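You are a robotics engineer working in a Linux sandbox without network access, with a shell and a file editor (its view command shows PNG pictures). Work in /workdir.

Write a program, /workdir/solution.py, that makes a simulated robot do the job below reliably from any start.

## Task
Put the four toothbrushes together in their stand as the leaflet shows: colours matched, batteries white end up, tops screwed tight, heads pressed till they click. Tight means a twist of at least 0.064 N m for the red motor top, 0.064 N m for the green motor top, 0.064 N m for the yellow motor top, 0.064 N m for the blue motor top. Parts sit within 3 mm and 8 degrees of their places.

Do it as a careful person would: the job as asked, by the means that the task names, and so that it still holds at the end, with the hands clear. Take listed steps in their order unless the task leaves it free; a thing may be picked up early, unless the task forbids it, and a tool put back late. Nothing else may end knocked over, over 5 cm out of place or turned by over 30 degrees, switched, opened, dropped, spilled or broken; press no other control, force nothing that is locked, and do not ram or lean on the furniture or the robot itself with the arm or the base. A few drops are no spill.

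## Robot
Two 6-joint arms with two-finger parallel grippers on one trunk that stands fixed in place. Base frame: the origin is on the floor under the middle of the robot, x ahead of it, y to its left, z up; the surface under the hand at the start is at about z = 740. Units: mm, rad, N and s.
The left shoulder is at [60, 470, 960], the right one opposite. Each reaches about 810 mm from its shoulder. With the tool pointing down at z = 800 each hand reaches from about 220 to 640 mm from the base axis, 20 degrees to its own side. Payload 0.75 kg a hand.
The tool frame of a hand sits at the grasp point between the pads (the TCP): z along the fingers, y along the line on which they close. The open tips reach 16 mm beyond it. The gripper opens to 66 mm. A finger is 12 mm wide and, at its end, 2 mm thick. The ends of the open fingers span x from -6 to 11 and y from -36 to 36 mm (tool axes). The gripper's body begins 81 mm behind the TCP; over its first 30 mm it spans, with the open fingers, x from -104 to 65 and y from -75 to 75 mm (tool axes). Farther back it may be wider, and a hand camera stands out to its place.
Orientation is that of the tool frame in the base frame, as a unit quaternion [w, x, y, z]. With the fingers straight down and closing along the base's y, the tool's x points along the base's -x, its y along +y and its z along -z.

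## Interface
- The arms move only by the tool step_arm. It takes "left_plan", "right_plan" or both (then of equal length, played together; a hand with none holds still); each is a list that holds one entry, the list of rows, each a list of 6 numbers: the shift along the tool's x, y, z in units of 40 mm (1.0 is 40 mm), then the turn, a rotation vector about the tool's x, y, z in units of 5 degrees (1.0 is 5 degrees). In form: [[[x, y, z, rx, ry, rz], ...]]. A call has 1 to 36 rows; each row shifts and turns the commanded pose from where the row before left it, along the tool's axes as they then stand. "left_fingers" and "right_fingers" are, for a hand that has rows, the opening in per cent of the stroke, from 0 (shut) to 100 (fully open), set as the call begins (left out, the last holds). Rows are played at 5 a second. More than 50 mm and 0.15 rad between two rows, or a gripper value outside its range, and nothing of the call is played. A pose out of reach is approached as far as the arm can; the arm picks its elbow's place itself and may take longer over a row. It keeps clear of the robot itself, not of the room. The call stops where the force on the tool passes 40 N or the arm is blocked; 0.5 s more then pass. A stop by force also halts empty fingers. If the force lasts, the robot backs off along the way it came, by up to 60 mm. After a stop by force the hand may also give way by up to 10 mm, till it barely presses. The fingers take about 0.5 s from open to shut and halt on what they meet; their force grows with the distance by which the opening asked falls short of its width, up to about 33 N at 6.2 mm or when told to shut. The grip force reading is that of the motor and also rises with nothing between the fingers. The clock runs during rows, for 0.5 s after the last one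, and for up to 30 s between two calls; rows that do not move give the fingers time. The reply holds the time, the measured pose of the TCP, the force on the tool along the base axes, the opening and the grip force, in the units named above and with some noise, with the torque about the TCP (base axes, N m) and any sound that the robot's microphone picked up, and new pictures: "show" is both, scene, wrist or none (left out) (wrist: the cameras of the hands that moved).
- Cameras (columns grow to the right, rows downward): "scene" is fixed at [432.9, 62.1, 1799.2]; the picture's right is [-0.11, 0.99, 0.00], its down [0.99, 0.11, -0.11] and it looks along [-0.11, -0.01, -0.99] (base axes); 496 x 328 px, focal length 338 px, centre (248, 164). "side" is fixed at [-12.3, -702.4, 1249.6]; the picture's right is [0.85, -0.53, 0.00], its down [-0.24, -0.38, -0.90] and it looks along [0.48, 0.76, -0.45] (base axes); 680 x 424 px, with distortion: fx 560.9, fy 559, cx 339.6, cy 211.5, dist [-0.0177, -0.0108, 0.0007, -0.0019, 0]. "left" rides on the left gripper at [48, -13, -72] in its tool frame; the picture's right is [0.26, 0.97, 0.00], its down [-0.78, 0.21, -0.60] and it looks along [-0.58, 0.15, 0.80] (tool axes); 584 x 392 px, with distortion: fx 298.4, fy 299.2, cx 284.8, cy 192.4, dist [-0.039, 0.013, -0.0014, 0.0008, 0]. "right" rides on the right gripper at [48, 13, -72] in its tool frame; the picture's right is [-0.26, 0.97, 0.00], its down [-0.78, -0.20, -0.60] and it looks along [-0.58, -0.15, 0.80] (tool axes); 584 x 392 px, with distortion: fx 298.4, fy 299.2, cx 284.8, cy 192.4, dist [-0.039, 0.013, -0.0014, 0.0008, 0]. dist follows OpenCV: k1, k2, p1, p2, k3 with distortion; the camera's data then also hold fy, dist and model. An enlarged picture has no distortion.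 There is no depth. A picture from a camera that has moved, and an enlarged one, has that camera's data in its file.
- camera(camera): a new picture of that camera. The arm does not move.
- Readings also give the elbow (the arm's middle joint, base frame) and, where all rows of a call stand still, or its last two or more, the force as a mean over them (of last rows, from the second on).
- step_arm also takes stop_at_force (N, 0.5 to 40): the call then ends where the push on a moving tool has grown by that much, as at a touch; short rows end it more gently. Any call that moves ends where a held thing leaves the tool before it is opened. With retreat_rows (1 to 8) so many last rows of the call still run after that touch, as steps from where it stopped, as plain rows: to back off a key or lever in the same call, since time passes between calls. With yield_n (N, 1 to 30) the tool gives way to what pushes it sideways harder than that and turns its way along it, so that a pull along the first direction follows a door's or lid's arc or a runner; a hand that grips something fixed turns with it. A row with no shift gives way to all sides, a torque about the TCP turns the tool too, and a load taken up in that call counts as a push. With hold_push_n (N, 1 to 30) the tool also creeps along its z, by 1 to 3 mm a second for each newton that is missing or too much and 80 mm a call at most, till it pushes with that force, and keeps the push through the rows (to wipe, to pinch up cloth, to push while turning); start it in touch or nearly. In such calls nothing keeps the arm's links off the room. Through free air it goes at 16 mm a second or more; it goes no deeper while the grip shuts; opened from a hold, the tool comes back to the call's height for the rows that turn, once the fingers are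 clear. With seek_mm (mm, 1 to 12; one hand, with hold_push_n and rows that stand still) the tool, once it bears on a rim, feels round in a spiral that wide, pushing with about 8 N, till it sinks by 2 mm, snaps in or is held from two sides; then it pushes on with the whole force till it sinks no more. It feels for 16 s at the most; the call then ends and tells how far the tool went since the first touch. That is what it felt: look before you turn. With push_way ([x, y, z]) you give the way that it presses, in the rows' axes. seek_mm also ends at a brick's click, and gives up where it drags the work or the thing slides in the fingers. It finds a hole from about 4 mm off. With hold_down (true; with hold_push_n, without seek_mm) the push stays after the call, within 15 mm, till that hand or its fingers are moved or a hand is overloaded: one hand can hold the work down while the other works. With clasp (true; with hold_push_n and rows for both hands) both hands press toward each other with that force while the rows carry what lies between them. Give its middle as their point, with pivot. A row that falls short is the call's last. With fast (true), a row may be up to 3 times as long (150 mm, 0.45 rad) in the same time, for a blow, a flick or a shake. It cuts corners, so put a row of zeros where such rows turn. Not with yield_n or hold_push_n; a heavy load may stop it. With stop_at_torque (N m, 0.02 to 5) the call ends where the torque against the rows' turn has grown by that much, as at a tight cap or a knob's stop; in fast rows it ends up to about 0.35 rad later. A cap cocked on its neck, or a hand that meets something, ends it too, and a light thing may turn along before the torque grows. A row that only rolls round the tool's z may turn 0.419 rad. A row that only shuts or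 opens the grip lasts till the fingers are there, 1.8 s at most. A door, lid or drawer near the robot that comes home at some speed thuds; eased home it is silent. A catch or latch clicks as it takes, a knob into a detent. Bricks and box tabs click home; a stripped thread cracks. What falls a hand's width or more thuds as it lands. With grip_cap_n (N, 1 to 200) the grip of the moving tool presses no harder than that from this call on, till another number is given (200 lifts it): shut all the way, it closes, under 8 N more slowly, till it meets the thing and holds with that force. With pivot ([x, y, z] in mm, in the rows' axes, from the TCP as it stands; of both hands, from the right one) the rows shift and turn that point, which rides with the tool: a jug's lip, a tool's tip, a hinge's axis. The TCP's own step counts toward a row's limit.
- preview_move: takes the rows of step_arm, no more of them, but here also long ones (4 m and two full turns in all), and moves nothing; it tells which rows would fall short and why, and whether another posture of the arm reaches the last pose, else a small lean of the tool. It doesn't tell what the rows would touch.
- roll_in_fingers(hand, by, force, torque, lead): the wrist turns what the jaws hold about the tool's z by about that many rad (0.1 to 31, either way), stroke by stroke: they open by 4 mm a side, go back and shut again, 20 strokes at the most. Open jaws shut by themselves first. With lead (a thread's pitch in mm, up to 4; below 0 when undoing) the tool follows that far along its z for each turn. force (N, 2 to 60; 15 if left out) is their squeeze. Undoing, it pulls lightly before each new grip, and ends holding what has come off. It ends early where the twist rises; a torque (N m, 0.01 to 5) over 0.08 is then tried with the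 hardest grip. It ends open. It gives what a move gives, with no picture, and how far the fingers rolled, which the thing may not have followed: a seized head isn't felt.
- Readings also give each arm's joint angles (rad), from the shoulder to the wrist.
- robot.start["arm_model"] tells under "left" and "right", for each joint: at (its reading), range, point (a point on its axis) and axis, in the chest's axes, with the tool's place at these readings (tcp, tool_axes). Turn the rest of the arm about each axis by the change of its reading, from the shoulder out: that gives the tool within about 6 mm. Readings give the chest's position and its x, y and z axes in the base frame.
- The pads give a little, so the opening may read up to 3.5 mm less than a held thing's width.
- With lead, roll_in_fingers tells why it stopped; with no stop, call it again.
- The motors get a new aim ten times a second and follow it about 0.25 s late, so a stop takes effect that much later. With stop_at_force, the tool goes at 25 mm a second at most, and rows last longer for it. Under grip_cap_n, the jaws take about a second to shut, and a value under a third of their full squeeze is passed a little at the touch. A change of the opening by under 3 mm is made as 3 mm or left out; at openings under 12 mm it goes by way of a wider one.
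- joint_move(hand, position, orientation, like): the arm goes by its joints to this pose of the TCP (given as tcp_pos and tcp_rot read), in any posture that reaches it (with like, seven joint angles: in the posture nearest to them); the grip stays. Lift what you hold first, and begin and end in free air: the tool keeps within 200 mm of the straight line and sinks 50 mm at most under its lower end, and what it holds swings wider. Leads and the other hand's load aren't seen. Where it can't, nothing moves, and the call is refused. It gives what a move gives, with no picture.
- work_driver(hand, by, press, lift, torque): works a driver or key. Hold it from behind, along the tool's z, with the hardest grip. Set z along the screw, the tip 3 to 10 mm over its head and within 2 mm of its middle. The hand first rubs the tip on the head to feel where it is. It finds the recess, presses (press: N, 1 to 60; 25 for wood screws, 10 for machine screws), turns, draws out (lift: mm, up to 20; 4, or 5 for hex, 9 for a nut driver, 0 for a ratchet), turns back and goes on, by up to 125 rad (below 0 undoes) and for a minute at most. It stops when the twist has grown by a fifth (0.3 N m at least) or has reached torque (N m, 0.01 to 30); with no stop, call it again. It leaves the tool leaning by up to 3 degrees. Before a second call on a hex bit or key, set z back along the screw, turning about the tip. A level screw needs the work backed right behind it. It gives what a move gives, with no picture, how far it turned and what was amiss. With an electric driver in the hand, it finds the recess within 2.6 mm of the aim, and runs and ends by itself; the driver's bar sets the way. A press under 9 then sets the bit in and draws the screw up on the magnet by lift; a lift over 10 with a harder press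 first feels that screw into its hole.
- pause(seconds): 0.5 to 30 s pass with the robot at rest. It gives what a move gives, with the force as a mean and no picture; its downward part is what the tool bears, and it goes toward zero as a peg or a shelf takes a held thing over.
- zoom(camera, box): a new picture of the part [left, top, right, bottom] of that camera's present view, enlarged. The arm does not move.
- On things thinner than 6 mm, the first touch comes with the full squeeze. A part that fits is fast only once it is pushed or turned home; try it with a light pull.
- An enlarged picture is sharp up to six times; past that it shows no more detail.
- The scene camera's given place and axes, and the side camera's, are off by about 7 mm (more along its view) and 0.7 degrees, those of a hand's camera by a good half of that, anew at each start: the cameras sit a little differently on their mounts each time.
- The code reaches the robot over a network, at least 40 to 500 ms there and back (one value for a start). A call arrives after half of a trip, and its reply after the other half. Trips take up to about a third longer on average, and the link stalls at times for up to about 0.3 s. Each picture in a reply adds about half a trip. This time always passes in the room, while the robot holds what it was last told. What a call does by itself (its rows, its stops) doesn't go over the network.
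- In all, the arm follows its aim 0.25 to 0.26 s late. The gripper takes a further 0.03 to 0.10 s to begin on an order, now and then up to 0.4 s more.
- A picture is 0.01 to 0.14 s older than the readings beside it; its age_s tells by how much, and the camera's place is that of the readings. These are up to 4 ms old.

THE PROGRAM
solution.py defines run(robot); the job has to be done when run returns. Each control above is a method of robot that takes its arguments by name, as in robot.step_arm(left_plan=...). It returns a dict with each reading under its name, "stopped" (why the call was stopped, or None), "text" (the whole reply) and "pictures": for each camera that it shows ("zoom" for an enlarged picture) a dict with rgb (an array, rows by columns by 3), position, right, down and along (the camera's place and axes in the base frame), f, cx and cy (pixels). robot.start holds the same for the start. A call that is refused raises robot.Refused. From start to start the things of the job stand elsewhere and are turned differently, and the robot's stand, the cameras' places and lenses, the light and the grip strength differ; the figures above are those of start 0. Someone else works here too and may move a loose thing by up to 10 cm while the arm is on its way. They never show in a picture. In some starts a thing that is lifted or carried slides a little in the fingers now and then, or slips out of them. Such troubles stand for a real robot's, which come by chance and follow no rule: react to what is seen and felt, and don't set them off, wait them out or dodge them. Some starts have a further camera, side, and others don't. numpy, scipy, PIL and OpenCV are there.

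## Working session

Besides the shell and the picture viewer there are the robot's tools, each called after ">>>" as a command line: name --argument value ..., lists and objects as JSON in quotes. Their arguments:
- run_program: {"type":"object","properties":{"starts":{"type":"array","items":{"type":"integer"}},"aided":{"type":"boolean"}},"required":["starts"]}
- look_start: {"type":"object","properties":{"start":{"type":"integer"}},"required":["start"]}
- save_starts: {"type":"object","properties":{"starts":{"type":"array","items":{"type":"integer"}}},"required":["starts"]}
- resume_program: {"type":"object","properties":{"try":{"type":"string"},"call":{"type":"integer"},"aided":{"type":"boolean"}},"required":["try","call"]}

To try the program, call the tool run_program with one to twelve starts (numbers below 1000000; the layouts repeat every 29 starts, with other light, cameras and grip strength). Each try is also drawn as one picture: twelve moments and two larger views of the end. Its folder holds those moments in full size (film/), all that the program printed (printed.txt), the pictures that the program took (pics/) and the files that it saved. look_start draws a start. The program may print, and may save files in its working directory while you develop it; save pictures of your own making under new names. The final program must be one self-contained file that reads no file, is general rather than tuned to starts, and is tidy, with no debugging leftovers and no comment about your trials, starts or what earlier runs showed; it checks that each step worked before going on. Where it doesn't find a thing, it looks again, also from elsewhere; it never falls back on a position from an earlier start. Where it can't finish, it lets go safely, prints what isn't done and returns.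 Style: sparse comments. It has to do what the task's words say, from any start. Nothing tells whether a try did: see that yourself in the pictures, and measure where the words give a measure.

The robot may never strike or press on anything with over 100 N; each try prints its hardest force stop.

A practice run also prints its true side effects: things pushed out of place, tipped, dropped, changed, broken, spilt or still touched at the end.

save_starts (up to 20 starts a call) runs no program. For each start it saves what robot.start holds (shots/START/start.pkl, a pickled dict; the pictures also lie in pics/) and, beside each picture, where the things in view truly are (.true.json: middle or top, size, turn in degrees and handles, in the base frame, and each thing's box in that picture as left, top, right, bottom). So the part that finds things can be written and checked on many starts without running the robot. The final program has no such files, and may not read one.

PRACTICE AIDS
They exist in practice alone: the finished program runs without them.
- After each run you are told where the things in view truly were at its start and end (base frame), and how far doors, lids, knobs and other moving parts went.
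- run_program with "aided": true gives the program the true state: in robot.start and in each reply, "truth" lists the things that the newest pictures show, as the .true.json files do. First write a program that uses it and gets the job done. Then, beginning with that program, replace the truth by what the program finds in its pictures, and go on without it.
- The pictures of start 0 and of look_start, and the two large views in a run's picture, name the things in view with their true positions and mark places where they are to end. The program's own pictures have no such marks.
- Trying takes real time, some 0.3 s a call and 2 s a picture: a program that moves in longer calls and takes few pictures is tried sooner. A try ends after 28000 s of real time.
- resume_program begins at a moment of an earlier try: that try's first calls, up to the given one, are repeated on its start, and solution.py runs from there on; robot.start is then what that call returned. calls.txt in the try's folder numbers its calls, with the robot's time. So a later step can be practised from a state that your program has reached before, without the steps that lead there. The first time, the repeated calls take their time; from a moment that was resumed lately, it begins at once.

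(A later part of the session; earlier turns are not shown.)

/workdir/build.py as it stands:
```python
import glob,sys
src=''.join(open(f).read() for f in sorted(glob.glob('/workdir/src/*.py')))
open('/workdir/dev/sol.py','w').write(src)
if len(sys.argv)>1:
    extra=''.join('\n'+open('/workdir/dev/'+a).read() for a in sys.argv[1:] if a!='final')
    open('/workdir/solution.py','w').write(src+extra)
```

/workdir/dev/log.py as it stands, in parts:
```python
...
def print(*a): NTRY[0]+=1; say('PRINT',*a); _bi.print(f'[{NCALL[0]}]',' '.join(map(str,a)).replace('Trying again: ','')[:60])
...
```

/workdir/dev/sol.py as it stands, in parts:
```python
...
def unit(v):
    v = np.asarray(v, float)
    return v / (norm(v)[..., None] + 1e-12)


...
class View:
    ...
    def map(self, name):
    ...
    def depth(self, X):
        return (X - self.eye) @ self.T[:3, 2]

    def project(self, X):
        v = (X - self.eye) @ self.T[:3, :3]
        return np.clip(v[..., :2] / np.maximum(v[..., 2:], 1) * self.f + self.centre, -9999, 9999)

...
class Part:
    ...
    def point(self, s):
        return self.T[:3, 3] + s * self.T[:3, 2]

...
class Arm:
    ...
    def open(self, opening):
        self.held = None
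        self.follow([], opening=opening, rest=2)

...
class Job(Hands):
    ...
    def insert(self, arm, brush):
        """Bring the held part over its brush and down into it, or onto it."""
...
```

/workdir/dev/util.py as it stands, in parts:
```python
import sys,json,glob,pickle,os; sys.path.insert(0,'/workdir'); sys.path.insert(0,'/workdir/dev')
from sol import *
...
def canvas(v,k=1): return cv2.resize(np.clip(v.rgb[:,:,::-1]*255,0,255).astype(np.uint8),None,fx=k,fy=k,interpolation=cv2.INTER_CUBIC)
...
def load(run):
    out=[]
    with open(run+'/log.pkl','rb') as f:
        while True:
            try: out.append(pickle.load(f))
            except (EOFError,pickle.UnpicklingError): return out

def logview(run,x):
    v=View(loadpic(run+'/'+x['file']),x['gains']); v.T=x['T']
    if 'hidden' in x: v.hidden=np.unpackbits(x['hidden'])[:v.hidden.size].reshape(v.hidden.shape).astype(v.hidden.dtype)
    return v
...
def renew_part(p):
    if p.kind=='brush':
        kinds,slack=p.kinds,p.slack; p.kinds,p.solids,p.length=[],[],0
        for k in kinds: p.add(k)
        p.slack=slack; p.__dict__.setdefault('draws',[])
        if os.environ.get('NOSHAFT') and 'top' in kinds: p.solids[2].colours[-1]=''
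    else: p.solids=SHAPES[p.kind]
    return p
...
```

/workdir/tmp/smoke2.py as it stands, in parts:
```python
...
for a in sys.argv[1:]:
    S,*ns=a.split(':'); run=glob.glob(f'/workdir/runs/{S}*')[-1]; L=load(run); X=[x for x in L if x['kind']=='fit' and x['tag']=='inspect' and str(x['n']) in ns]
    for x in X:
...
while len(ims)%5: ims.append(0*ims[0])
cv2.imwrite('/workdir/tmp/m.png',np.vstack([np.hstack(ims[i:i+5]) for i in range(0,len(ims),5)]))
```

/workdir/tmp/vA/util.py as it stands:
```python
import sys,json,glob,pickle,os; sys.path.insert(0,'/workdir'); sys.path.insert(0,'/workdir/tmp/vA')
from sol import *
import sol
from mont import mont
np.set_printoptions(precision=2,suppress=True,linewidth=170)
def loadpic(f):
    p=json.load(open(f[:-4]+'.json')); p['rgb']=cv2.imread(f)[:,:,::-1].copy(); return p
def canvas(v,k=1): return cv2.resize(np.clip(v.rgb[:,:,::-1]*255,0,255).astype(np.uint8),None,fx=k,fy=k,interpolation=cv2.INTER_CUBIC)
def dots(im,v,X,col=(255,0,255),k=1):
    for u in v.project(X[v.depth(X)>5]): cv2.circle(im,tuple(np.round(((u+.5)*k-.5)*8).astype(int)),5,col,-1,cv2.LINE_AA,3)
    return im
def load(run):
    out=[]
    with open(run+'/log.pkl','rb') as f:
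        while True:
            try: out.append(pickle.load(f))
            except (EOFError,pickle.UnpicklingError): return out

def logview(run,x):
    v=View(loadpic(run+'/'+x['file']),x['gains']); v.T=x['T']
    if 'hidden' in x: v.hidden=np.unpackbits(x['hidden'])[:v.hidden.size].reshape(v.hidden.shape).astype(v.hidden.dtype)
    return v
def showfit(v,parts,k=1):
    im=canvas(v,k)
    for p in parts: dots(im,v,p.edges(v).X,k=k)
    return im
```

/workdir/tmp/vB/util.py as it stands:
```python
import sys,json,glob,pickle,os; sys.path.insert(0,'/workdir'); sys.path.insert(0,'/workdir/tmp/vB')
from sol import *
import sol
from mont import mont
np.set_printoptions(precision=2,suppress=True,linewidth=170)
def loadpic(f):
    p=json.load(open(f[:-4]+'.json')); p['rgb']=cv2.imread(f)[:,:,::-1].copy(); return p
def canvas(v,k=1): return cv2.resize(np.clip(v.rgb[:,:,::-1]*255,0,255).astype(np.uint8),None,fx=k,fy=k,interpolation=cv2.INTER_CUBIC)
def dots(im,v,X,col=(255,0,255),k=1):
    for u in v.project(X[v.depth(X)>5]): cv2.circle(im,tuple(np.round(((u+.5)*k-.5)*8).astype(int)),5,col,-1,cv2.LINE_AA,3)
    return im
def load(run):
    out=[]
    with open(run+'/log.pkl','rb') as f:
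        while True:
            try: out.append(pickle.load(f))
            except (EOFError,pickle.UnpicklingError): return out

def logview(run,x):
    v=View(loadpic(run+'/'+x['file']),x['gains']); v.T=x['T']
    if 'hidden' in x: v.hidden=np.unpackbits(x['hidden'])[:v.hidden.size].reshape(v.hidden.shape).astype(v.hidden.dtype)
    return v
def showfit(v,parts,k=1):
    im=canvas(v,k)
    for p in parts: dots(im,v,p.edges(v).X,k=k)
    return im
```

>>> resume_program --try "038_start142" --call 293

```text
start 142: the program ran to its end; ended at 826 s after 58 calls; force stops 0; side effects: tb top blue is still touched; picture: runs/040_start142/film.png
truly, at the start (base frame, mm): red brush handle middle [543.0, 323.0, 790.0], turned -1.0 degrees; purple battery middle [372.0, -112.0, 775.0], turned 150.0 degrees; red name ring middle [388.0, 161.0, 754.0], turned -41.0 degrees; green brush handle middle [509.0, 228.0, 790.0], turned -10.0 degrees; purple battery middle [461.0, 326.0, 775.0], turned -45.0 degrees; green name ring middle [418.0, 199.0, 754.0], turned -33.0 degrees; yellow brush handle middle [505.0, -227.0, 790.0], turned -90.0 degrees; purple battery middle [360.0, -159.0, 775.0], turned 169.0 degrees; yellow name ring middle [359.0, -284.0, 754.0], turned -87.0 degrees; blue brush handle middle [541.0, -295.0, 790.0], turned 92.0 degrees; purple battery middle [327.0, -89.0, 747.0], turned -88.0 degrees; blue name ring middle [369.0, 45.0, 754.0], turned -179.0 degrees; red motor top middle [645.0, 319.0, 753.0], turned 44.0 degrees; white brush head middle [563.0, 183.0, 784.0], turned -90.0 degrees; green motor top middle [505.0, 183.0, 790.0], turned -90.0 degrees; white brush head middle [563.0, 243.0, 784.0], turned -90.0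 degrees
truly, at the end (base frame, mm): red brush handle middle [484.0, 102.0, 798.0], turned -77.0 degrees; purple battery middle [483.0, -24.0, 821.0], turned -103.0 degrees; red name ring middle [388.0, 161.0, 754.0], turned -41.0 degrees; green brush handle middle [483.0, 40.0, 798.0], turned -20.0 degrees; purple battery middle [484.0, 102.0, 821.0], turned 163.0 degrees; green name ring middle [418.0, 199.0, 754.0], turned -33.0 degrees; yellow brush handle middle [483.0, -23.0, 798.0], turned -97.0 degrees; purple battery middle [484.0, -85.0, 823.0], turned 93.0 degrees; yellow name ring middle [359.0, -284.0, 754.0], turned -87.0 degrees; blue brush handle middle [483.0, -84.0, 800.0], turned 101.0 degrees; purple battery middle [482.0, 40.0, 821.0], turned 164.0 degrees; blue name ring middle [369.0, 45.0, 754.0], turned -179.0 degrees; red motor top middle [645.0, 319.0, 753.0], turned 44.0 degrees; white brush head middle [564.0, 183.0, 784.0], turned -90.0 degrees; green motor top middle [505.0, 183.0, 790.0], turned -90.0 degrees; white brush head middle [563.0, 243.0, 784.0], turned -90.0 degrees
CRASH RuntimeError('dev limit')
```

```bash
cd /workdir; ./lv 040_start142 293 380 "view\|align" | cut -c1-200 | head -60
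```

```text
[293 0s] === MOUNT top blue brush
[294 723s]   watch left from [ 10. 217. 136.]
[295 723s]   glimpse blue top True [ 9.5 -5.6 11.2] [-45.6  15.1  18.5] [0.07, 0.03, 0.01, 0.01, 0.03, 0.08, 0.22, 0.14, 0.08, 0.02, 0.02, 0.04, 0.11, 0.15, 0.53, 0.05, 0.06, 0.06, 0.02, 0.14, 0.18, 0
[297 734s]   watch right from [ -95. -129.  103.]
[298 734s]   glimpse blue top True [0.2 0.4 7.1] [-28.8  17.6   9.6] [0.37, 0.23, 0.32, 0.26, 0.11, 0.08, 0.15, 0.47, 0.2, 0.23, 0.28, 0.3, 0.15, 0.17, 0.91, 0.31, 0.23, 0.36, 0.19, 0.12, 0.1, 0.13, 0
[298 734s]  inspect blue brush False
[298 734s]  plan blue top right cost 4.34 take 50 give 50 open 36.00 tip s 23.57 
[300 738s]  measure blue top True moved [6.3 6.  0. ] tilt 37 nudge [-0.1 -0.1  0.1] [0.71, 0.91, 0.31, 0.47, 0.52, 0.92, 0.93, 0.88] 
[300 738s]  plan blue top right cost 4.00 take 50 give 50 open 36.00 tip s 23.57 
[301 741s]  settle [0.2 0.7 6. ] n 1 bend 0.80
[302 743s]  settle [-0.7  0.2  0.9] n 1 bend 0.80
[303 744s]  settle [-0.1 -1.3  0.6] n 1 bend 0.80
[304 746s]  closed 24.80 32.90
[305 747s]  insert
[306 750s]   offer
[306 750s]    draw way [ 0.7 -0.7  0. ] lean 7.00
[307 756s]    watch left from [-98. 127.  95.]
[308 756s]    held True foot [ 0.5 -0.1 -0.2] turn [-2.2  0.  -0.1] [0.9] [0.88, 0.88] 
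[308 756s]    draw way [ 0.7 -0.7  0. ] lean 7.00
[312 760s]    held True foot [ 1.9 -0.6 -0.2] turn [-0.1 -0.2 -0. ] [0.88] [0.82, 0.9] 
[313 762s]    settle [-0.2 -0.5 -1.1] n 1 bend 1.21
[317 770s]    bear 2.50  moved [ 7.3 -3.   0. ] foot [ 1.2  1.8 79.3] F [1.6, 0.9, 6.5] Tq [-0.06, -0.01, -0.11]
[319 770s]    held True foot [-0.3  0.3  0.1] turn [ 0.1  0.  -0. ] [0.88] [0.79, 0.92] 
[320 773s]    draw way [0.7 0.7 0. ] lean 7.00
[324 776s]    held True foot [ 0.5 -1.   1.1] turn [ 0.2 -0.1  0. ] [0.93] [0.91, 0.91] 
[326 779s]    settle [-0.5 -0.2 -0.4] n 2 bend 1.29
[331 788s]    bear 2.50  moved [ 7.6  9.  -5.8] foot [ 2.5  4.6 75.8] F [2.6, 1.2, 7.3] Tq [0.24, -0.18, -0.16]
[333 788s]    held True foot [-0.4 -2.   0.3] turn [-4.   0.7 -0. ] [0.89] [0.83, 0.9] 
[333 788s]  straighten [-2.1 -2.6] 3
[337 793s]   glimpse blue top True [-0.1 -0.2  6.2] [-0.1 -0.5  3. ] [0.53, 0.85, 0.85, 0.39] 
[337 793s]  inspect blue brush True
[337 793s] === run_down blue brush
[340 806s]  settle [-1.1  0.7 -2.2] n 1 bend 0.50
[341 808s]  settle [ 0.4 -0.4 -3.5] n 1 bend 0.63
[342 810s]  closed 24.50 33.30
[344 815s]  bear 3  moved [ 2.9 -0.5 -2. ] F [-5.8, -8.1, 5.2] Tq [-0.03, 0.02, 0.03]
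[350 824s]  settle [0.5 0.4 3.2] n 4 bend 0.62
[351 826s]  closed 25.00 32.90
[351 826s] Traceback (most recent call last):
[351 826s] END wall 162.46 cpu 6.60
```

```bash
cd /workdir && rm -f tmp/resume.txt && python3 build.py log.py && free -m && cat /sys/fs/cgroup/memory.max /sys/fs/cgroup/memory.current 2>/dev/null; ps aux --sort=-rss | head -5 | cut -c1-150; df -h /workdir | tail -1; du -sh runs
```

```text
               total        used        free      shared  buff/cache   available
Mem:            3984         387        2765          13        1076        3597
Swap:              0           0           0
USER       PID %CPU %MEM    VSZ   RSS TTY      STAT START   TIME COMMAND
root         1  0.4  0.3  68140 15912 ?        S<Ll Jan01   7:13 /process_api --firecracker-init --addr 0.0.0.0:2024 --max-ws-buffer-size 32768 --bloc
agent    24199  0.0  0.1   7112  4228 ?        R    03:09   0:00 ps aux --sort=-rss
agent      449  0.0  0.0   6376  3848 ?        Ss   Jan01   0:01 bash /dev/fd/3
/dev/vda        252G   18G   64G  22% /
15G	runs
```

>>> run_program --starts '[152,153,154,155,156,157,158,159,160,161,162,163]'

```text
start 152: the program ran to its end; ended at 1839 s after 784 calls; force stops 0; side effects: none; picture: runs/041_start152/film.png
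truly, at the start (base frame, mm): red brush handle middle [405.0, 343.0, 790.0], turned -90.0 degrees; purple battery middle [263.0, 353.0, 775.0], turned 102.0 degrees; red name ring middle [284.0, 196.0, 754.0], turned 152.0 degrees; green brush handle middle [373.0, 493.0, 753.0], turned -176.0 degrees; purple battery middle [334.0, 313.0, 775.0], turned 28.0 degrees; green name ring middle [256.0, 267.0, 754.0], turned -47.0 degrees; yellow brush handle middle [422.0, -112.0, 790.0], turned -73.0 degrees; purple battery middle [269.0, -224.0, 765.0], turned 34.0 degrees; yellow name ring middle [353.0, -229.0, 744.0], turned -71.0 degrees; blue brush handle middle [527.0, -159.0, 780.0], turned 139.0 degrees; purple battery middle [370.0, -158.0, 775.0], turned 88.0 degrees; blue name ring middle [288.0, 43.0, 754.0], turned -69.0 degrees; red motor top middle [438.0, 402.0, 763.0], turned 118.0 degrees; white brush head middle [463.0, 283.0, 784.0], turned -90.0 degrees; green motor top middle [538.0, 376.0, 753.0], turned 139.0 degrees; white brush head middle [463.0, 343.0, 784.0], turned -90.0 degrees
truly, at the end (base frame, mm): red brush handle middle [383.0, 202.0, 798.0], turned 132.0 degrees; purple battery middle [382.0, 202.0, 821.0], turned -35.0 degrees; red name ring middle [383.0, 202.0, 889.0], turned -99.0 degrees; green brush handle middle [384.0, 140.0, 798.0], turned -2.0 degrees; purple battery middle [384.0, 140.0, 821.0], turned -122.0 degrees; green name ring middle [383.0, 140.0, 889.0], turned 107.0 degrees; yellow brush handle middle [384.0, 77.0, 798.0], turned -89.0 degrees; purple battery middle [382.0, 16.0, 821.0], turned 156.0 degrees; yellow name ring middle [384.0, 78.0, 889.0], turned -117.0 degrees; blue brush handle middle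 [383.0, 16.0, 798.0], turned 47.0 degrees; purple battery middle [384.0, 78.0, 821.0], turned -121.0 degrees; blue name ring middle [383.0, 16.0, 889.0], turned 65.0 degrees; red motor top middle [383.0, 202.0, 868.0], turned -58.0 degrees; white brush head middle [382.0, 140.0, 928.0], turned -91.0 degrees; green motor top middle [384.0, 140.0, 868.0], turned 60.0 degrees; white brush head middle [381.0, 202.0, 927.0], turned -90.0 degrees
[782] All four toothbrushes are put together.

start 153: the program ran to its end; ended at 2223 s after 993 calls; force stops 0; side effects: none; picture: runs/041_start153/film.png
truly, at the start (base frame, mm): red brush handle middle [514.0, 290.0, 790.0], turned -139.0 degrees; purple battery middle [374.0, 116.0, 775.0], turned 21.0 degrees; red name ring middle [342.0, 11.0, 748.0], turned 88.0 degrees; green brush handle middle [650.0, 257.0, 753.0], turned 94.0 degrees; purple battery middle [479.0, 346.0, 765.0], turned -29.0 degrees; green name ring middle [386.0, -36.0, 754.0], turned -12.0 degrees; yellow brush handle middle [654.0, -233.0, 780.0], turned -52.0 degrees; purple battery middle [395.0, -298.0, 775.0], turned 69.0 degrees; yellow name ring middle [382.0, -73.0, 754.0], turned 147.0 degrees; blue brush handle middle [505.0, -287.0, 790.0], turned -90.0 degrees; purple battery middle [387.0, 51.0, 775.0], turned -166.0 degrees; blue name ring middle [359.0, -326.0, 744.0], turned 175.0 degrees; red motor top middle [554.0, 357.0, 753.0], turned 106.0 degrees; white brush head middle [563.0, 183.0, 784.0], turned -90.0 degrees; green motor top middle [505.0, 183.0, 790.0], turned -90.0 degrees; white brush head middle [563.0, 243.0, 784.0], turned -90.0 degrees
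truly, at the end (base frame, mm): red brush handle middle [486.0, 103.0, 798.0], turned 73.0 degrees; purple battery middle [486.0, 40.0, 821.0], turned 114.0 degrees; red name ring middle [486.0, 103.0, 889.0], turned -7.0 degrees; green brush handle middle [486.0, 41.0, 798.0], turned 71.0 degrees; green name ring middle [486.0, 41.0, 889.0], turned -2.0 degrees; yellow brush handle middle [485.0, -22.0, 798.0], turned -139.0 degrees; purple battery middle [484.0, -85.0, 821.0], turned 86.0 degrees; yellow name ring middle [485.0, -22.0, 889.0], turned 118.0 degrees; blue brush handle middle [484.0, -85.0, 798.0], turned 160.0 degrees; purple battery middle [485.0, -22.0, 821.0], turned 56.0 degrees; blue name ring middle [484.0, -84.0, 889.0], turned -27.0 degrees; red motor top middle [486.0, 103.0, 868.0], turned -19.0 degrees; white brush head middle [484.0, 41.0, 928.0], turned -90.0 degrees; green motor top middle [486.0, 41.0, 868.0], turned 119.0 degrees; white brush head middle [484.0, 103.0, 927.0], turned -90.0 degrees; yellow motor top middle [485.0, -22.0, 868.0], turned 46.0 degrees
[991] All four toothbrushes are put together.

start 154: the program ran to its end; ended at 2273 s after 987 calls; force stops 0; side effects: none; picture: runs/041_start154/film.png
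truly, at the start (base frame, mm): red brush handle middle [621.0, 260.0, 780.0], turned 76.0 degrees; purple battery middle [367.0, 92.0, 775.0], turned 84.0 degrees; red name ring middle [370.0, 124.0, 754.0], turned 158.0 degrees; green brush handle middle [505.0, 303.0, 790.0], turned -90.0 degrees; purple battery middle [412.0, 265.0, 775.0], turned 35.0 degrees; green name ring middle [339.0, 12.0, 748.0], turned 62.0 degrees; yellow brush handle middle [505.0, -227.0, 790.0], turned -90.0 degrees; purple battery middle [379.0, -264.0, 775.0], turned 173.0 degrees; yellow name ring middle [435.0, -263.0, 754.0], turned -150.0 degrees; blue brush handle middle [518.0, -169.0, 790.0], turned -136.0 degrees; purple battery middle [404.0, -304.0, 775.0], turned 114.0 degrees; blue name ring middle [370.0, 54.0, 754.0], turned 74.0 degrees; red motor top middle [553.0, 278.0, 763.0], turned -153.0 degrees; white brush head middle [563.0, 183.0, 784.0], turned -90.0 degrees; green motor top middle [510.0, 237.0, 763.0], turned 164.0 degrees; white brush head middle [563.0, 243.0, 784.0], turned -90.0 degrees
truly, at the end (base frame, mm): red brush handle middle [485.0, 102.0, 798.0], turned -86.0 degrees; purple battery middle [484.0, 40.0, 821.0], turned -99.0 degrees; red name ring middle [485.0, 102.0, 889.0], turned -77.0 degrees; green brush handle middle [485.0, 40.0, 798.0], turned -169.0 degrees; purple battery middle [485.0, 103.0, 821.0], turned -19.0 degrees; green name ring middle [484.0, 39.0, 889.0], turned -74.0 degrees; yellow brush handle middle [485.0, -22.0, 798.0], turned 159.0 degrees; purple battery middle [485.0, -23.0, 821.0], turned 83.0 degrees; yellow name ring middle [485.0, -21.0, 889.0], turned 105.0 degrees; blue brush handle middle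 [484.0, -84.0, 798.0], turned 87.0 degrees; purple battery middle [485.0, -84.0, 821.0], turned -140.0 degrees; blue name ring middle [485.0, -84.0, 889.0], turned 58.0 degrees; red motor top middle [485.0, 102.0, 868.0], turned 26.0 degrees; white brush head middle [483.0, 40.0, 927.0], turned -90.0 degrees; green motor top middle [485.0, 40.0, 868.0], turned 76.0 degrees; white brush head middle [483.0, 102.0, 927.0], turned -90.0 degrees
[985] All four toothbrushes are put together.

start 155: the program ran to its end; ended at 1767 s after 785 calls; force stops 0; side effects: none; picture: runs/041_start155/film.png
truly, at the start (base frame, mm): red brush handle middle [368.0, 382.0, 753.0], turned -173.0 degrees; purple battery middle [300.0, 153.0, 775.0], turned -155.0 degrees; red name ring middle [275.0, 289.0, 754.0], turned -116.0 degrees; green brush handle middle [405.0, 303.0, 790.0], turned -90.0 degrees; purple battery middle [344.0, 302.0, 775.0], turned -67.0 degrees; green name ring middle [294.0, 59.0, 754.0], turned 66.0 degrees; yellow brush handle middle [405.0, -227.0, 790.0], turned -90.0 degrees; purple battery middle [274.0, -76.0, 775.0], turned -100.0 degrees; yellow name ring middle [308.0, -280.0, 754.0], turned -104.0 degrees; blue brush handle middle [564.0, -290.0, 780.0], turned -3.0 degrees; purple battery middle [263.0, -211.0, 775.0], turned 47.0 degrees; blue name ring middle [328.0, -238.0, 754.0], turned -161.0 degrees; red motor top middle [558.0, 293.0, 753.0], turned 78.0 degrees; white brush head middle [463.0, 183.0, 784.0], turned -90.0 degrees; green motor top middle [505.0, 354.0, 753.0], turned 77.0 degrees; white brush head middle [463.0, 243.0, 784.0], turned -90.0 degrees
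truly, at the end (base frame, mm): red brush handle middle [385.0, 101.0, 798.0], turned -47.0 degrees; purple battery middle [386.0, 39.0, 821.0], turned 67.0 degrees; red name ring middle [384.0, 101.0, 889.0], turned 125.0 degrees; green brush handle middle [386.0, 39.0, 798.0], turned 81.0 degrees; purple battery middle [384.0, 101.0, 821.0], turned 176.0 degrees; green name ring middle [386.0, 39.0, 889.0], turned 68.0 degrees; yellow brush handle middle [385.0, -23.0, 798.0], turned 52.0 degrees; purple battery middle [385.0, -22.0, 821.0], turned -7.0 degrees; yellow name ring middle [385.0, -23.0, 889.0], turned 61.0 degrees; blue brush handle middle [386.0, -85.0, 798.0], turned -107.0 degrees; purple battery middle [386.0, -85.0, 821.0], turned -89.0 degrees; blue name ring middle [386.0, -85.0, 889.0], turned -146.0 degrees; red motor top middle [385.0, 101.0, 868.0], turned 56.0 degrees; white brush head middle [384.0, 39.0, 927.0], turned -84.0 degrees; green motor top middle [386.0, 39.0, 868.0], turned 42.0 degrees; white brush head middle [383.0, 101.0, 927.0], turned -90.0 degrees
[783] All four toothbrushes are put together.

start 156: the program ran to its end; ended at 2114 s after 848 calls; force stops 0; side effects: none; picture: runs/041_start156/film.png
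truly, at the start (base frame, mm): red brush handle middle [614.0, 305.0, 780.0], turned -163.0 degrees; purple battery middle [307.0, -22.0, 775.0], turned 92.0 degrees; red name ring middle [314.0, 397.0, 744.0], turned 127.0 degrees; green brush handle middle [449.0, 454.0, 753.0], turned -1.0 degrees; purple battery middle [322.0, 91.0, 775.0], turned -130.0 degrees; yellow brush handle middle [454.0, -152.0, 790.0], turned 105.0 degrees; purple battery middle [336.0, -201.0, 775.0], turned -168.0 degrees; yellow name ring middle [330.0, -250.0, 754.0], turned -8.0 degrees; blue brush handle middle [585.0, -206.0, 780.0], turned 140.0 degrees; purple battery middle [328.0, -111.0, 775.0], turned 83.0 degrees; blue name ring middle [343.0, 1.0, 754.0], turned -55.0 degrees; red motor top middle [562.0, 323.0, 753.0], turned -86.0 degrees; white brush head middle [513.0, 233.0, 784.0], turned -90.0 degrees; green motor top middle [455.0, 233.0, 790.0], turned -90.0 degrees; white brush head middle [513.0, 293.0, 784.0], turned -90.0 degrees; yellow motor top middle [622.0, -268.0, 753.0], turned 170.0 degrees
truly, at the end (base frame, mm): red brush handle middle [437.0, 151.0, 798.0], turned 110.0 degrees; purple battery middle [437.0, 91.0, 821.0], turned -37.0 degrees; red name ring middle [437.0, 152.0, 889.0], turned 25.0 degrees; green brush handle middle [437.0, 91.0, 798.0], turned -119.0 degrees; purple battery middle [437.0, 151.0, 821.0], turned 125.0 degrees; green name ring middle [437.0, 91.0, 889.0], turned 99.0 degrees; yellow brush handle middle [436.0, 28.0, 798.0], turned 102.0 degrees; yellow name ring middle [436.0, 28.0, 889.0], turned -146.0 degrees; blue brush handle middle [437.0, -35.0, 798.0], turned 37.0 degrees; purple battery middle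 [435.0, 27.0, 821.0], turned -166.0 degrees; blue name ring middle [437.0, -34.0, 889.0], turned -54.0 degrees; red motor top middle [437.0, 151.0, 868.0], turned 40.0 degrees; white brush head middle [435.0, 91.0, 928.0], turned -91.0 degrees; green motor top middle [437.0, 91.0, 868.0], turned -73.0 degrees; white brush head middle [436.0, 151.0, 927.0], turned -90.0 degrees; yellow motor top middle [436.0, 28.0, 868.0], turned 82.0 degrees
[604] the blue ring is not where it was.
[846] All four toothbrushes are put together.

start 157: the program ran to its end; ended at 2284 s after 991 calls; force stops 0; side effects: none; picture: runs/041_start157/film.png
truly, at the start (base frame, mm): red brush handle middle [506.0, 317.0, 790.0], turned 121.0 degrees; purple battery middle [354.0, -40.0, 775.0], turned 160.0 degrees; red name ring middle [338.0, -8.0, 754.0], turned 165.0 degrees; green brush handle middle [455.0, 180.0, 790.0], turned -36.0 degrees; purple battery middle [405.0, 347.0, 765.0], turned -150.0 degrees; green name ring middle [427.0, 239.0, 754.0], turned -164.0 degrees; yellow brush handle middle [468.0, -295.0, 790.0], turned 127.0 degrees; purple battery middle [324.0, -283.0, 775.0], turned -27.0 degrees; yellow name ring middle [416.0, -305.0, 754.0], turned 133.0 degrees; blue brush handle middle [523.0, -303.0, 790.0], turned 96.0 degrees; purple battery middle [329.0, -131.0, 775.0], turned 151.0 degrees; blue name ring middle [291.0, -25.0, 748.0], turned 90.0 degrees; red motor top middle [582.0, 266.0, 753.0], turned -5.0 degrees; white brush head middle [513.0, 183.0, 784.0], turned -90.0 degrees; green motor top middle [609.0, 293.0, 753.0], turned 166.0 degrees; white brush head middle [513.0, 243.0, 784.0], turned -90.0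 degrees
truly, at the end (base frame, mm): red brush handle middle [436.0, 103.0, 798.0], turned 34.0 degrees; red name ring middle [436.0, 104.0, 889.0], turned 162.0 degrees; green brush handle middle [435.0, 40.0, 798.0], turned 147.0 degrees; green name ring middle [435.0, 40.0, 889.0], turned 175.0 degrees; yellow brush handle middle [435.0, -22.0, 798.0], turned 177.0 degrees; yellow name ring middle [434.0, -22.0, 889.0], turned 16.0 degrees; blue brush handle middle [434.0, -84.0, 798.0], turned -10.0 degrees; blue name ring middle [434.0, -84.0, 889.0], turned -25.0 degrees; red motor top middle [436.0, 103.0, 868.0], turned 45.0 degrees; white brush head middle [433.0, 40.0, 927.0], turned -85.0 degrees; green motor top middle [435.0, 40.0, 868.0], turned 106.0 degrees; white brush head middle [434.0, 103.0, 927.0], turned -90.0 degrees; yellow motor top middle [435.0, -22.0, 868.0], turned 78.0 degrees; white brush head middle [433.0, -22.0, 927.0], turned -90.0 degrees; blue motor top middle [434.0, -84.0, 868.0], turned 143.0 degrees; white brush head middle [433.0, -84.0, 927.0], turned -89.0 degrees
[142] the straight way is out of reach.
[729] the blue ring does not go in.
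[805] the green ring has slid too far in the fingers.
[989] All four toothbrushes are put together.

start 158: the program ran to its end; ended at 1862 s after 856 calls; force stops 0; side effects: none; picture: runs/041_start158/film.png
truly, at the start (base frame, mm): red brush handle middle [529.0, 361.0, 790.0], turned -64.0 degrees; purple battery middle [399.0, 337.0, 775.0], turned 176.0 degrees; red name ring middle [292.0, 203.0, 744.0], turned 20.0 degrees; green brush handle middle [455.0, 318.0, 790.0], turned 22.0 degrees; purple battery middle [356.0, 261.0, 775.0], turned 57.0 degrees; green name ring middle [294.0, -10.0, 748.0], turned -90.0 degrees; yellow brush handle middle [473.0, -182.0, 790.0], turned 50.0 degrees; purple battery middle [297.0, 115.0, 765.0], turned 74.0 degrees; yellow name ring middle [332.0, -64.0, 754.0], turned 85.0 degrees; blue brush handle middle [560.0, -249.0, 780.0], turned 146.0 degrees; purple battery middle [309.0, -222.0, 775.0], turned -166.0 degrees; blue name ring middle [423.0, -226.0, 754.0], turned 90.0 degrees; red motor top middle [592.0, 378.0, 753.0], turned 118.0 degrees; white brush head middle [513.0, 233.0, 784.0], turned -90.0 degrees; green motor top middle [600.0, 308.0, 753.0], turned 33.0 degrees; white brush head middle [513.0, 293.0, 784.0], turned -90.0 degrees
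truly, at the end (base frame, mm): red brush handle middle [435.0, 151.0, 798.0], turned 146.0 degrees; purple battery middle [435.0, 151.0, 821.0], turned 34.0 degrees; red name ring middle [434.0, 151.0, 889.0], turned -25.0 degrees; green brush handle middle [435.0, 90.0, 798.0], turned -171.0 degrees; purple battery middle [434.0, 90.0, 821.0], turned 41.0 degrees; green name ring middle [435.0, 89.0, 889.0], turned 13.0 degrees; yellow brush handle middle [435.0, 28.0, 798.0], turned 26.0 degrees; purple battery middle [435.0, 28.0, 821.0], turned 177.0 degrees; yellow name ring middle [436.0, 28.0, 889.0], turned 98.0 degrees; blue brush handle middle [434.0, -36.0, 798.0], turned 29.0 degrees; purple battery middle [434.0, -36.0, 821.0], turned -170.0 degrees; blue name ring middle [434.0, -36.0, 889.0], turned -40.0 degrees; red motor top middle [435.0, 151.0, 868.0], turned -26.0 degrees; white brush head middle [433.0, 90.0, 927.0], turned -92.0 degrees; green motor top middle [435.0, 90.0, 868.0], turned 97.0 degrees; white brush head middle [433.0, 151.0, 928.0], turned -92.0 degrees
[854] All four toothbrushes are put together.

start 159: the program ran to its end; ended at 1764 s after 822 calls; force stops 0; side effects: none; picture: runs/041_start159/film.png
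truly, at the start (base frame, mm): red brush handle middle [607.0, 308.0, 780.0], turned 175.0 degrees; purple battery middle [355.0, 249.0, 775.0], turned 44.0 degrees; red name ring middle [294.0, 340.0, 744.0], turned 99.0 degrees; green brush handle middle [455.0, 303.0, 790.0], turned -90.0 degrees; purple battery middle [276.0, 29.0, 747.0], turned 88.0 degrees; green name ring middle [310.0, -102.0, 754.0], turned -107.0 degrees; yellow brush handle middle [455.0, -227.0, 790.0], turned -90.0 degrees; purple battery middle [383.0, -330.0, 765.0], turned -67.0 degrees; yellow name ring middle [379.0, -257.0, 754.0], turned -9.0 degrees; blue brush handle middle [455.0, -287.0, 790.0], turned -90.0 degrees; purple battery middle [275.0, -3.0, 747.0], turned -90.0 degrees; blue name ring middle [354.0, -116.0, 754.0], turned 51.0 degrees; red motor top middle [587.0, 291.0, 753.0], turned -164.0 degrees; white brush head middle [513.0, 183.0, 784.0], turned -90.0 degrees; green motor top middle [459.0, 226.0, 763.0], turned -84.0 degrees; white brush head middle [513.0, 243.0, 784.0], turned -90.0 degrees
truly, at the end (base frame, mm): red brush handle middle [435.0, 104.0, 798.0], turned 28.0 degrees; purple battery middle [435.0, 104.0, 821.0], turned -84.0 degrees; red name ring middle [435.0, 104.0, 889.0], turned -50.0 degrees; green brush handle middle [434.0, 41.0, 798.0], turned 101.0 degrees; purple battery middle [434.0, 41.0, 821.0], turned 153.0 degrees; green name ring middle [434.0, 40.0, 889.0], turned -92.0 degrees; yellow brush handle middle [433.0, -20.0, 798.0], turned -174.0 degrees; purple battery middle [434.0, -83.0, 821.0], turned 31.0 degrees; yellow name ring middle [433.0, -21.0, 889.0], turned -95.0 degrees; blue brush handle middle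 [434.0, -83.0, 798.0], turned -92.0 degrees; purple battery middle [433.0, -20.0, 821.0], turned -122.0 degrees; blue name ring middle [434.0, -83.0, 889.0], turned 122.0 degrees; red motor top middle [435.0, 104.0, 868.0], turned -152.0 degrees; white brush head middle [433.0, 40.0, 927.0], turned -86.0 degrees; green motor top middle [434.0, 41.0, 868.0], turned 19.0 degrees; white brush head middle [433.0, 104.0, 927.0], turned -91.0 degrees
[820] All four toothbrushes are put together.

start 160: the program ran to its end; ended at 2226 s after 893 calls; force stops 0; side effects: none; picture: runs/041_start160/film.png
truly, at the start (base frame, mm): red brush handle middle [644.0, 264.0, 780.0], turned -111.0 degrees; purple battery middle [320.0, 208.0, 747.0], turned 89.0 degrees; red name ring middle [447.0, 327.0, 754.0], turned -5.0 degrees; green brush handle middle [502.0, 288.0, 790.0], turned 35.0 degrees; purple battery middle [358.0, 68.0, 775.0], turned -45.0 degrees; green name ring middle [361.0, 5.0, 754.0], turned 76.0 degrees; yellow brush handle middle [616.0, -251.0, 780.0], turned -76.0 degrees; purple battery middle [414.0, -297.0, 775.0], turned 133.0 degrees; yellow name ring middle [410.0, -180.0, 754.0], turned 171.0 degrees; blue brush handle middle [505.0, -287.0, 790.0], turned -90.0 degrees; purple battery middle [343.0, -246.0, 765.0], turned -60.0 degrees; blue name ring middle [373.0, -324.0, 749.0], turned -108.0 degrees; red motor top middle [564.0, 280.0, 763.0], turned 1.0 degrees; white brush head middle [563.0, 183.0, 784.0], turned -90.0 degrees; green motor top middle [506.0, 233.0, 763.0], turned 8.0 degrees; white brush head middle [563.0, 243.0, 784.0], turned -90.0 degrees
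truly, at the end (base frame, mm): red brush handle middle [486.0, 101.0, 798.0], turned 96.0 degrees; purple battery middle [486.0, 101.0, 821.0], turned 152.0 degrees; red name ring middle [485.0, 101.0, 889.0], turned 126.0 degrees; green brush handle middle [486.0, 39.0, 798.0], turned -135.0 degrees; purple battery middle [486.0, 40.0, 821.0], turned -75.0 degrees; green name ring middle [486.0, 40.0, 889.0], turned 26.0 degrees; yellow brush handle middle [486.0, -22.0, 798.0], turned -70.0 degrees; purple battery middle [485.0, -84.0, 821.0], turned 135.0 degrees; yellow name ring middle [485.0, -23.0, 889.0], turned 122.0 degrees; blue brush handle middle [485.0, -84.0, 798.0], turned 152.0 degrees; purple battery middle [486.0, -22.0, 821.0], turned 66.0 degrees; blue name ring middle [485.0, -85.0, 889.0], turned 20.0 degrees; red motor top middle [486.0, 101.0, 868.0], turned -35.0 degrees; white brush head middle [484.0, 39.0, 927.0], turned -90.0 degrees; green motor top middle [486.0, 39.0, 868.0], turned 71.0 degrees; white brush head middle [484.0, 101.0, 928.0], turned -89.0 degrees
[891] All four toothbrushes are put together.

start 161: the program ran to its end; ended at 2186 s after 982 calls; force stops 0; side effects: none; picture: runs/041_start161/film.png
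truly, at the start (base frame, mm): red brush handle middle [638.0, 249.0, 780.0], turned -129.0 degrees; purple battery middle [382.0, 266.0, 775.0], turned 53.0 degrees; red name ring middle [375.0, 323.0, 754.0], turned -61.0 degrees; green brush handle middle [509.0, 388.0, 753.0], turned -177.0 degrees; purple battery middle [378.0, 54.0, 775.0], turned -104.0 degrees; green name ring middle [417.0, 244.0, 754.0], turned -1.0 degrees; yellow brush handle middle [513.0, -306.0, 790.0], turned 3.0 degrees; purple battery middle [469.0, -260.0, 775.0], turned 128.0 degrees; yellow name ring middle [399.0, -183.0, 754.0], turned 8.0 degrees; blue brush handle middle [572.0, -297.0, 790.0], turned -115.0 degrees; purple battery middle [343.0, -230.0, 765.0], turned -147.0 degrees; blue name ring middle [342.0, 70.0, 744.0], turned 26.0 degrees; red motor top middle [558.0, 346.0, 759.0], turned 159.0 degrees; white brush head middle [563.0, 183.0, 784.0], turned -90.0 degrees; green motor top middle [662.0, 332.0, 753.0], turned 58.0 degrees; white brush head middle [563.0, 243.0, 784.0], turned -90.0 degrees
truly, at the end (base frame, mm): red brush handle middle [486.0, 100.0, 798.0], turned 60.0 degrees; red name ring middle [487.0, 100.0, 889.0], turned 132.0 degrees; green brush handle middle [486.0, 38.0, 798.0], turned 99.0 degrees; green name ring middle [486.0, 38.0, 889.0], turned 115.0 degrees; yellow brush handle middle [486.0, -23.0, 798.0], turned 57.0 degrees; yellow name ring middle [486.0, -23.0, 889.0], turned -62.0 degrees; blue brush handle middle [484.0, -85.0, 798.0], turned 124.0 degrees; blue name ring middle [483.0, -85.0, 889.0], turned 45.0 degrees; red motor top middle [486.0, 100.0, 868.0], turned -61.0 degrees; white brush head middle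 [484.0, 38.0, 928.0], turned -86.0 degrees; green motor top middle [486.0, 38.0, 868.0], turned 87.0 degrees; white brush head middle [485.0, 100.0, 928.0], turned -90.0 degrees; yellow motor top middle [486.0, -23.0, 868.0], turned 90.0 degrees; white brush head middle [484.0, -23.0, 927.0], turned -90.0 degrees; blue motor top middle [484.0, -85.0, 868.0], turned 141.0 degrees; white brush head middle [482.0, -85.0, 927.0], turned -91.0 degrees
[800] stopped in row 17 (left hand): the held thing left the tool;
[980] All four toothbrushes are put together.

start 162: the program ran to its end; ended at 1796 s after 854 calls; force stops 0; side effects: none; picture: runs/041_start162/film.png
truly, at the start (base frame, mm): red brush handle middle [515.0, 349.0, 780.0], turned -93.0 degrees; purple battery middle [324.0, 55.0, 747.0], turned -88.0 degrees; red name ring middle [378.0, 346.0, 744.0], turned -96.0 degrees; green brush handle middle [636.0, 274.0, 780.0], turned -61.0 degrees; purple battery middle [342.0, 163.0, 765.0], turned 162.0 degrees; green name ring middle [447.0, 303.0, 754.0], turned -21.0 degrees; yellow brush handle middle [517.0, -221.0, 790.0], turned -157.0 degrees; purple battery middle [380.0, 1.0, 775.0], turned -111.0 degrees; yellow name ring middle [430.0, -283.0, 754.0], turned 79.0 degrees; blue brush handle middle [510.0, -300.0, 790.0], turned -145.0 degrees; purple battery middle [393.0, -280.0, 775.0], turned -91.0 degrees; blue name ring middle [369.0, -54.0, 754.0], turned -117.0 degrees; red motor top middle [627.0, 352.0, 753.0], turned -144.0 degrees; white brush head middle [563.0, 183.0, 784.0], turned -90.0 degrees; green motor top middle [505.0, 183.0, 790.0], turned -90.0 degrees; white brush head middle [563.0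, 243.0, 784.0], turned -90.0 degrees
truly, at the end (base frame, mm): red brush handle middle [485.0, 103.0, 798.0], turned 52.0 degrees; purple battery middle [486.0, 40.0, 821.0], turned -109.0 degrees; red name ring middle [484.0, 103.0, 889.0], turned -46.0 degrees; green brush handle middle [485.0, 40.0, 798.0], turned 78.0 degrees; purple battery middle [485.0, 103.0, 821.0], turned 96.0 degrees; green name ring middle [485.0, 40.0, 889.0], turned 85.0 degrees; yellow brush handle middle [484.0, -21.0, 798.0], turned -105.0 degrees; purple battery middle [484.0, -22.0, 821.0], turned 146.0 degrees; yellow name ring middle [484.0, -22.0, 889.0], turned -37.0 degrees; blue brush handle middle [485.0, -84.0, 798.0], turned 142.0 degrees; purple battery middle [485.0, -84.0, 821.0], turned 57.0 degrees; blue name ring middle [485.0, -84.0, 889.0], turned -122.0 degrees; red motor top middle [485.0, 103.0, 868.0], turned -72.0 degrees; white brush head middle [484.0, 40.0, 928.0], turned -89.0 degrees; green motor top middle [485.0, 40.0, 868.0], turned 77.0 degrees; white brush head middle [484.0, 103.0, 927.0], turned -88.0 degrees
[852] All four toothbrushes are put together.

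start 163: the program ran to its end; ended at 2380 s after 1128 calls; force stops 0; side effects: none; picture: runs/041_start163/film.png
truly, at the start (base frame, mm): red brush handle middle [505.0, 243.0, 790.0], turned -90.0 degrees; purple battery middle [320.0, 129.0, 747.0], turned -90.0 degrees; red name ring middle [338.0, 227.0, 744.0], turned 10.0 degrees; green brush handle middle [505.0, 303.0, 790.0], turned -90.0 degrees; purple battery middle [372.0, 159.0, 775.0], turned -172.0 degrees; green name ring middle [371.0, 287.0, 754.0], turned -112.0 degrees; yellow brush handle middle [634.0, -332.0, 753.0], turned -98.0 degrees; purple battery middle [364.0, -10.0, 775.0], turned 45.0 degrees; yellow name ring middle [357.0, -295.0, 754.0], turned 87.0 degrees; blue brush handle middle [658.0, -243.0, 780.0], turned -154.0 degrees; purple battery middle [391.0, -315.0, 775.0], turned 178.0 degrees; blue name ring middle [374.0, 41.0, 754.0], turned -3.0 degrees; red motor top middle [565.0, 303.0, 790.0], turned -90.0 degrees; white brush head middle [563.0, 183.0, 784.0], turned -90.0 degrees; green motor top middle [505.0, 183.0, 790.0], turned -90.0 degrees; white brush head middle [563.0, 243.0, 784.0], turned -90.0 degrees
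truly, at the end (base frame, mm): red brush handle middle [485.0, 103.0, 798.0], turned -143.0 degrees; purple battery middle [486.0, 40.0, 821.0], turned -102.0 degrees; red name ring middle [486.0, 103.0, 889.0], turned -87.0 degrees; green brush handle middle [486.0, 40.0, 798.0], turned 12.0 degrees; purple battery middle [485.0, 103.0, 821.0], turned 155.0 degrees; green name ring middle [486.0, 40.0, 889.0], turned -3.0 degrees; yellow brush handle middle [485.0, -22.0, 798.0], turned 73.0 degrees; purple battery middle [484.0, -21.0, 821.0], turned 126.0 degrees; yellow name ring middle [485.0, -22.0, 889.0], turned -28.0 degrees; blue brush handle middle [486.0, -85.0, 798.0], turned 34.0 degrees; purple battery middle [486.0, -85.0, 821.0], turned -127.0 degrees; blue name ring middle [486.0, -84.0, 889.0], turned -21.0 degrees; red motor top middle [485.0, 103.0, 868.0], turned -145.0 degrees; white brush head middle [485.0, 40.0, 928.0], turned -87.0 degrees; green motor top middle [486.0, 40.0, 868.0], turned -141.0 degrees; white brush head middle [483.0, 103.0, 927.0], turned -89.0 degrees
[471] the green top is not in its place.
[701] the green top had not caught its thread.
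[1126] All four toothbrushes are put together.
```

View /workdir/runs/041_start155/film.png

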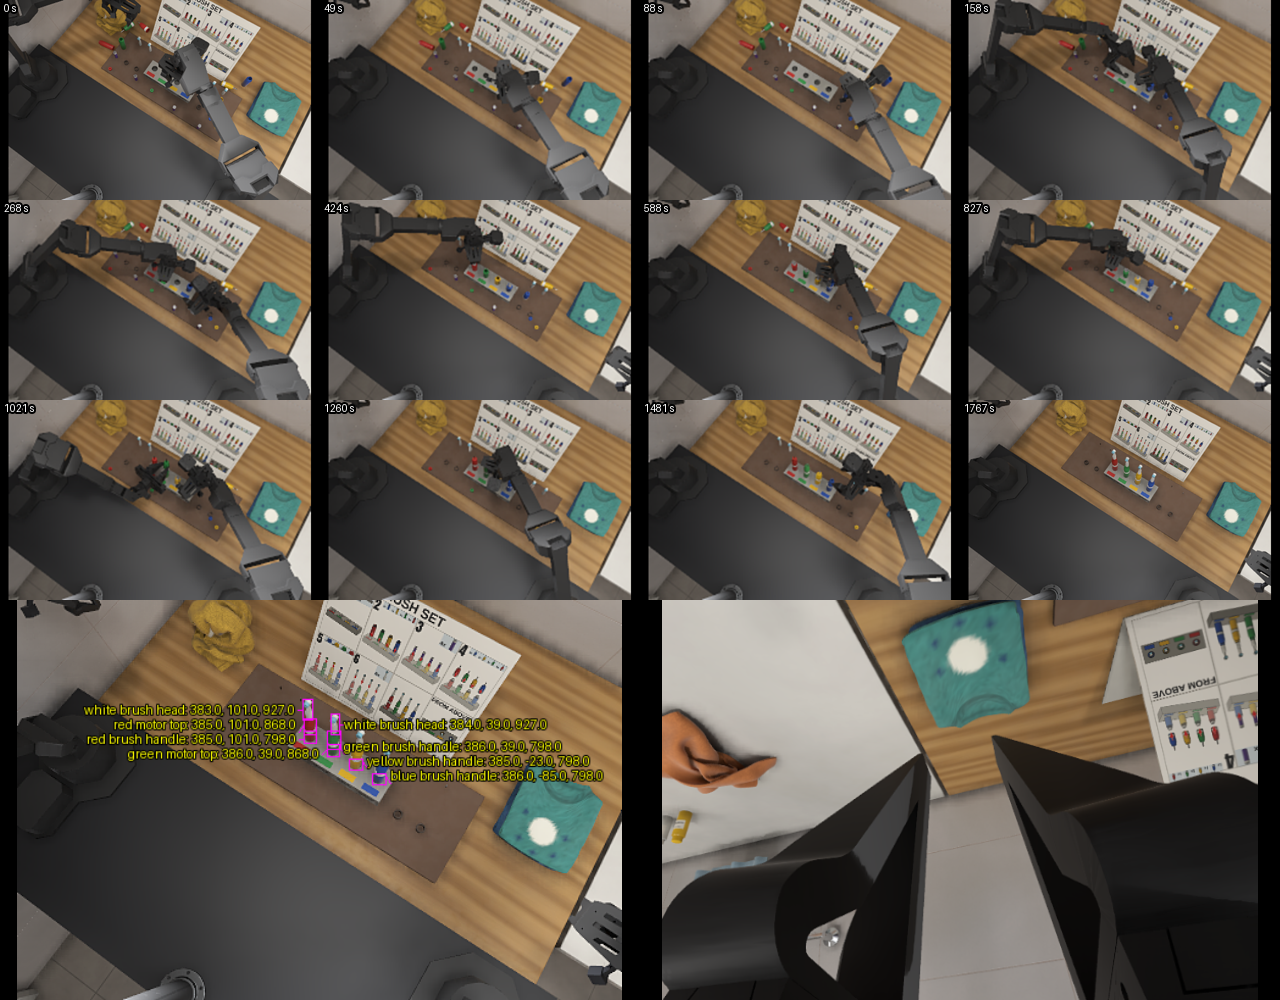

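```bash
cd /workdir && cat > dev/tight.py <<'EOF'
import sys,glob,re
for d in sorted(sum((glob.glob(f'/workdir/runs/{a}_start*') for a in sys.argv[1:]),[])):
    out=[]
    for l in open(d+'/log.txt'):
        if '=== tighten' in l: out.append('| '+l.split('tighten')[1][1])
        if ' hold ' in l: out.append('sw%.0f'%float(l.split('turn')[1].split()[1]))
        if 'top z' in l: z=float(l.split('top z')[1].split()[0]); out.append('%.2f'%(z-z0) if not out[-1].startswith('sw') else ':'); z0=z
    print(d[-3:],*out)
EOF
python3 dev/tight.py 041 038; grep -h "heard" runs/041_*/log.txt | sed 's/.*heard: //' | sort | uniq -c
```

```text
140 | b sw45 : 0.48 | r sw45 : -0.08 | g sw45 : 0.74 | y sw45 : 0.14
141
142
143 | b sw45 : -0.18 | r sw45 : 0.19 | g sw45 : 0.43 | y sw45 : -0.21
144
145
146 | b sw45 : -0.11 | y sw45 : -0.73 0.24 | g sw45 : -0.24 0.37 | r sw45 : 0.25
147 | b sw45 : 0.69 | r sw45 : 0.08 | g sw45 : -0.15 | y sw45 : 0.19
148
149 | b sw45 : 0.45 | r sw45 : -0.55 0.19 | g sw45 : 0.72 | y sw25 : -0.29 0.57
150 | b sw45 : 0.10 | r sw45 : 0.14 | g sw45 : 0.31 | y sw45 : -0.36 0.18
151
152 | b sw45 : -0.40 0.63 | r sw45 : 0.32 | g sw45 : -0.01 | y sw45 : -0.47 -0.10
153 | b sw45 : -0.04 | r sw45 : -0.11 | g sw45 : 0.12 | y sw25 : -0.02
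154 | b sw45 : -0.33 -0.67 0.54 | r sw45 : 0.50 | g sw45 : 0.40 | y sw45 : -1.26 -0.19
155 | b sw45 : 0.42 | r sw45 : 0.94 | g sw45 : 0.74 | y sw45 : 0.04
156 | b sw45 : 0.10 | r sw45 : -0.17 | g sw45 : 0.35 | y sw25 : 0.17
157 | b sw45 : -0.25 -0.16 | r sw45 : 0.06 | g sw45 : 0.21 | y sw25 : -0.72 0.56
158 | b sw45 : -0.56 0.15 | r sw45 : 0.03 | g sw45 : 0.59 | y sw25 : 0.97
159 | b sw45 : -0.19 | r sw45 : 0.25 | g sw45 : -0.03 | y sw25 : -0.05
160 | b sw45 : 0.15 | r sw45 : -0.43 0.31 | g sw45 : -0.23 0.43 | y sw45 : 0.27
161 | b sw45 : 0.52 | r sw45 : -0.83 0.35 | g sw45 : 0.25 | y sw25 : 0.33
162 | b sw45 : 0.10 | r sw45 : -0.46 0.23 | g sw45 : -0.14 | y sw45 : 0.06
163 | b sw45 : -0.24 0.70 | r sw45 : -0.10 | g sw45 : -0.41 0.63 | g sw45 : 0.83 | y sw45 : -0.20
     48 snap']
      1 thud', 'stopped in row 17 (left hand): the held thing left the tool; the commanded pose is now the measured one']
```

```bash
cd /workdir && grep "top z\|=== tighten" runs/041_start163/log.txt runs/041_start154/log.txt | cut -c6-90 | awk '{printf "%s %s %s; ", $1,$5,$4} END{print ""}' | sed 's/041_start//g;s/.log.txt//g'; cat > tmp/seam.py <<'EOF'
import sys; sys.path.insert(0,'/workdir/dev')
from util import *
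ims=[]
for S in sys.argv[1:]:
    run=glob.glob(f'/workdir/runs/{S}*')[-1]
    for x in load(run):
        if x['kind']=='fit' and x['tag']=='topz':
            v=logview(run,x); p=renew_part(x['parts'][0]); u=v.project(p.point(0)+13*unit((v.eye-p.point(0))*[1,1,0])); im=canvas(v)
            im=cv2.getRectSubPix(np.uint8(255*(im/255.)**.6),(220,140),tuple(map(float,u))); cv2.putText(im,f"{run[-3:]}:{x['n']} {v.f/v.depth(p.point(0)):.0f}px",(3,14),0,.45,(255,255,255),1); ims.append(im)
while len(ims)%6: ims.append(0*ims[0])
cv2.imwrite('/workdir/tmp/m.png',np.vstack([np.hstack(ims[i:i+6]) for i in range(0,len(ims),6)]))
EOF
python3 tmp/seam.py 041_start163 041_start154
```

```text
163:[310 blue tighten; 163:[318 8.03 z; 163:[332 7.79 z; 163:[343 8.49 z; 163:[401 red tighten; 163:[412 11.51 z; 163:[425 11.41 z; 163:[581 green tighten; 163:[593 2.58 z; 163:[606 2.17 z; 163:[617 2.80 z; 163:[701 green tighten; 163:[713 8.55 z; 163:[726 9.38 z; 163:[861 yellow tighten; 163:[873 10.07 z; 163:[886 9.87 z; 154:[327 blue tighten; 154:[337 8.83 z; 154:[351 8.50 z; 154:[362 7.83 z; 154:[373 8.37 z; 154:[432 red tighten; 154:[438 8.23 z; 154:[452 8.73 z; 154:[556 green tighten; 154:[568 10.10 z; 154:[582 10.50 z; 154:[723 yellow tighten; 154:[734 9.18 z; 154:[748 7.92 z; 154:[759 7.73 z; 
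```

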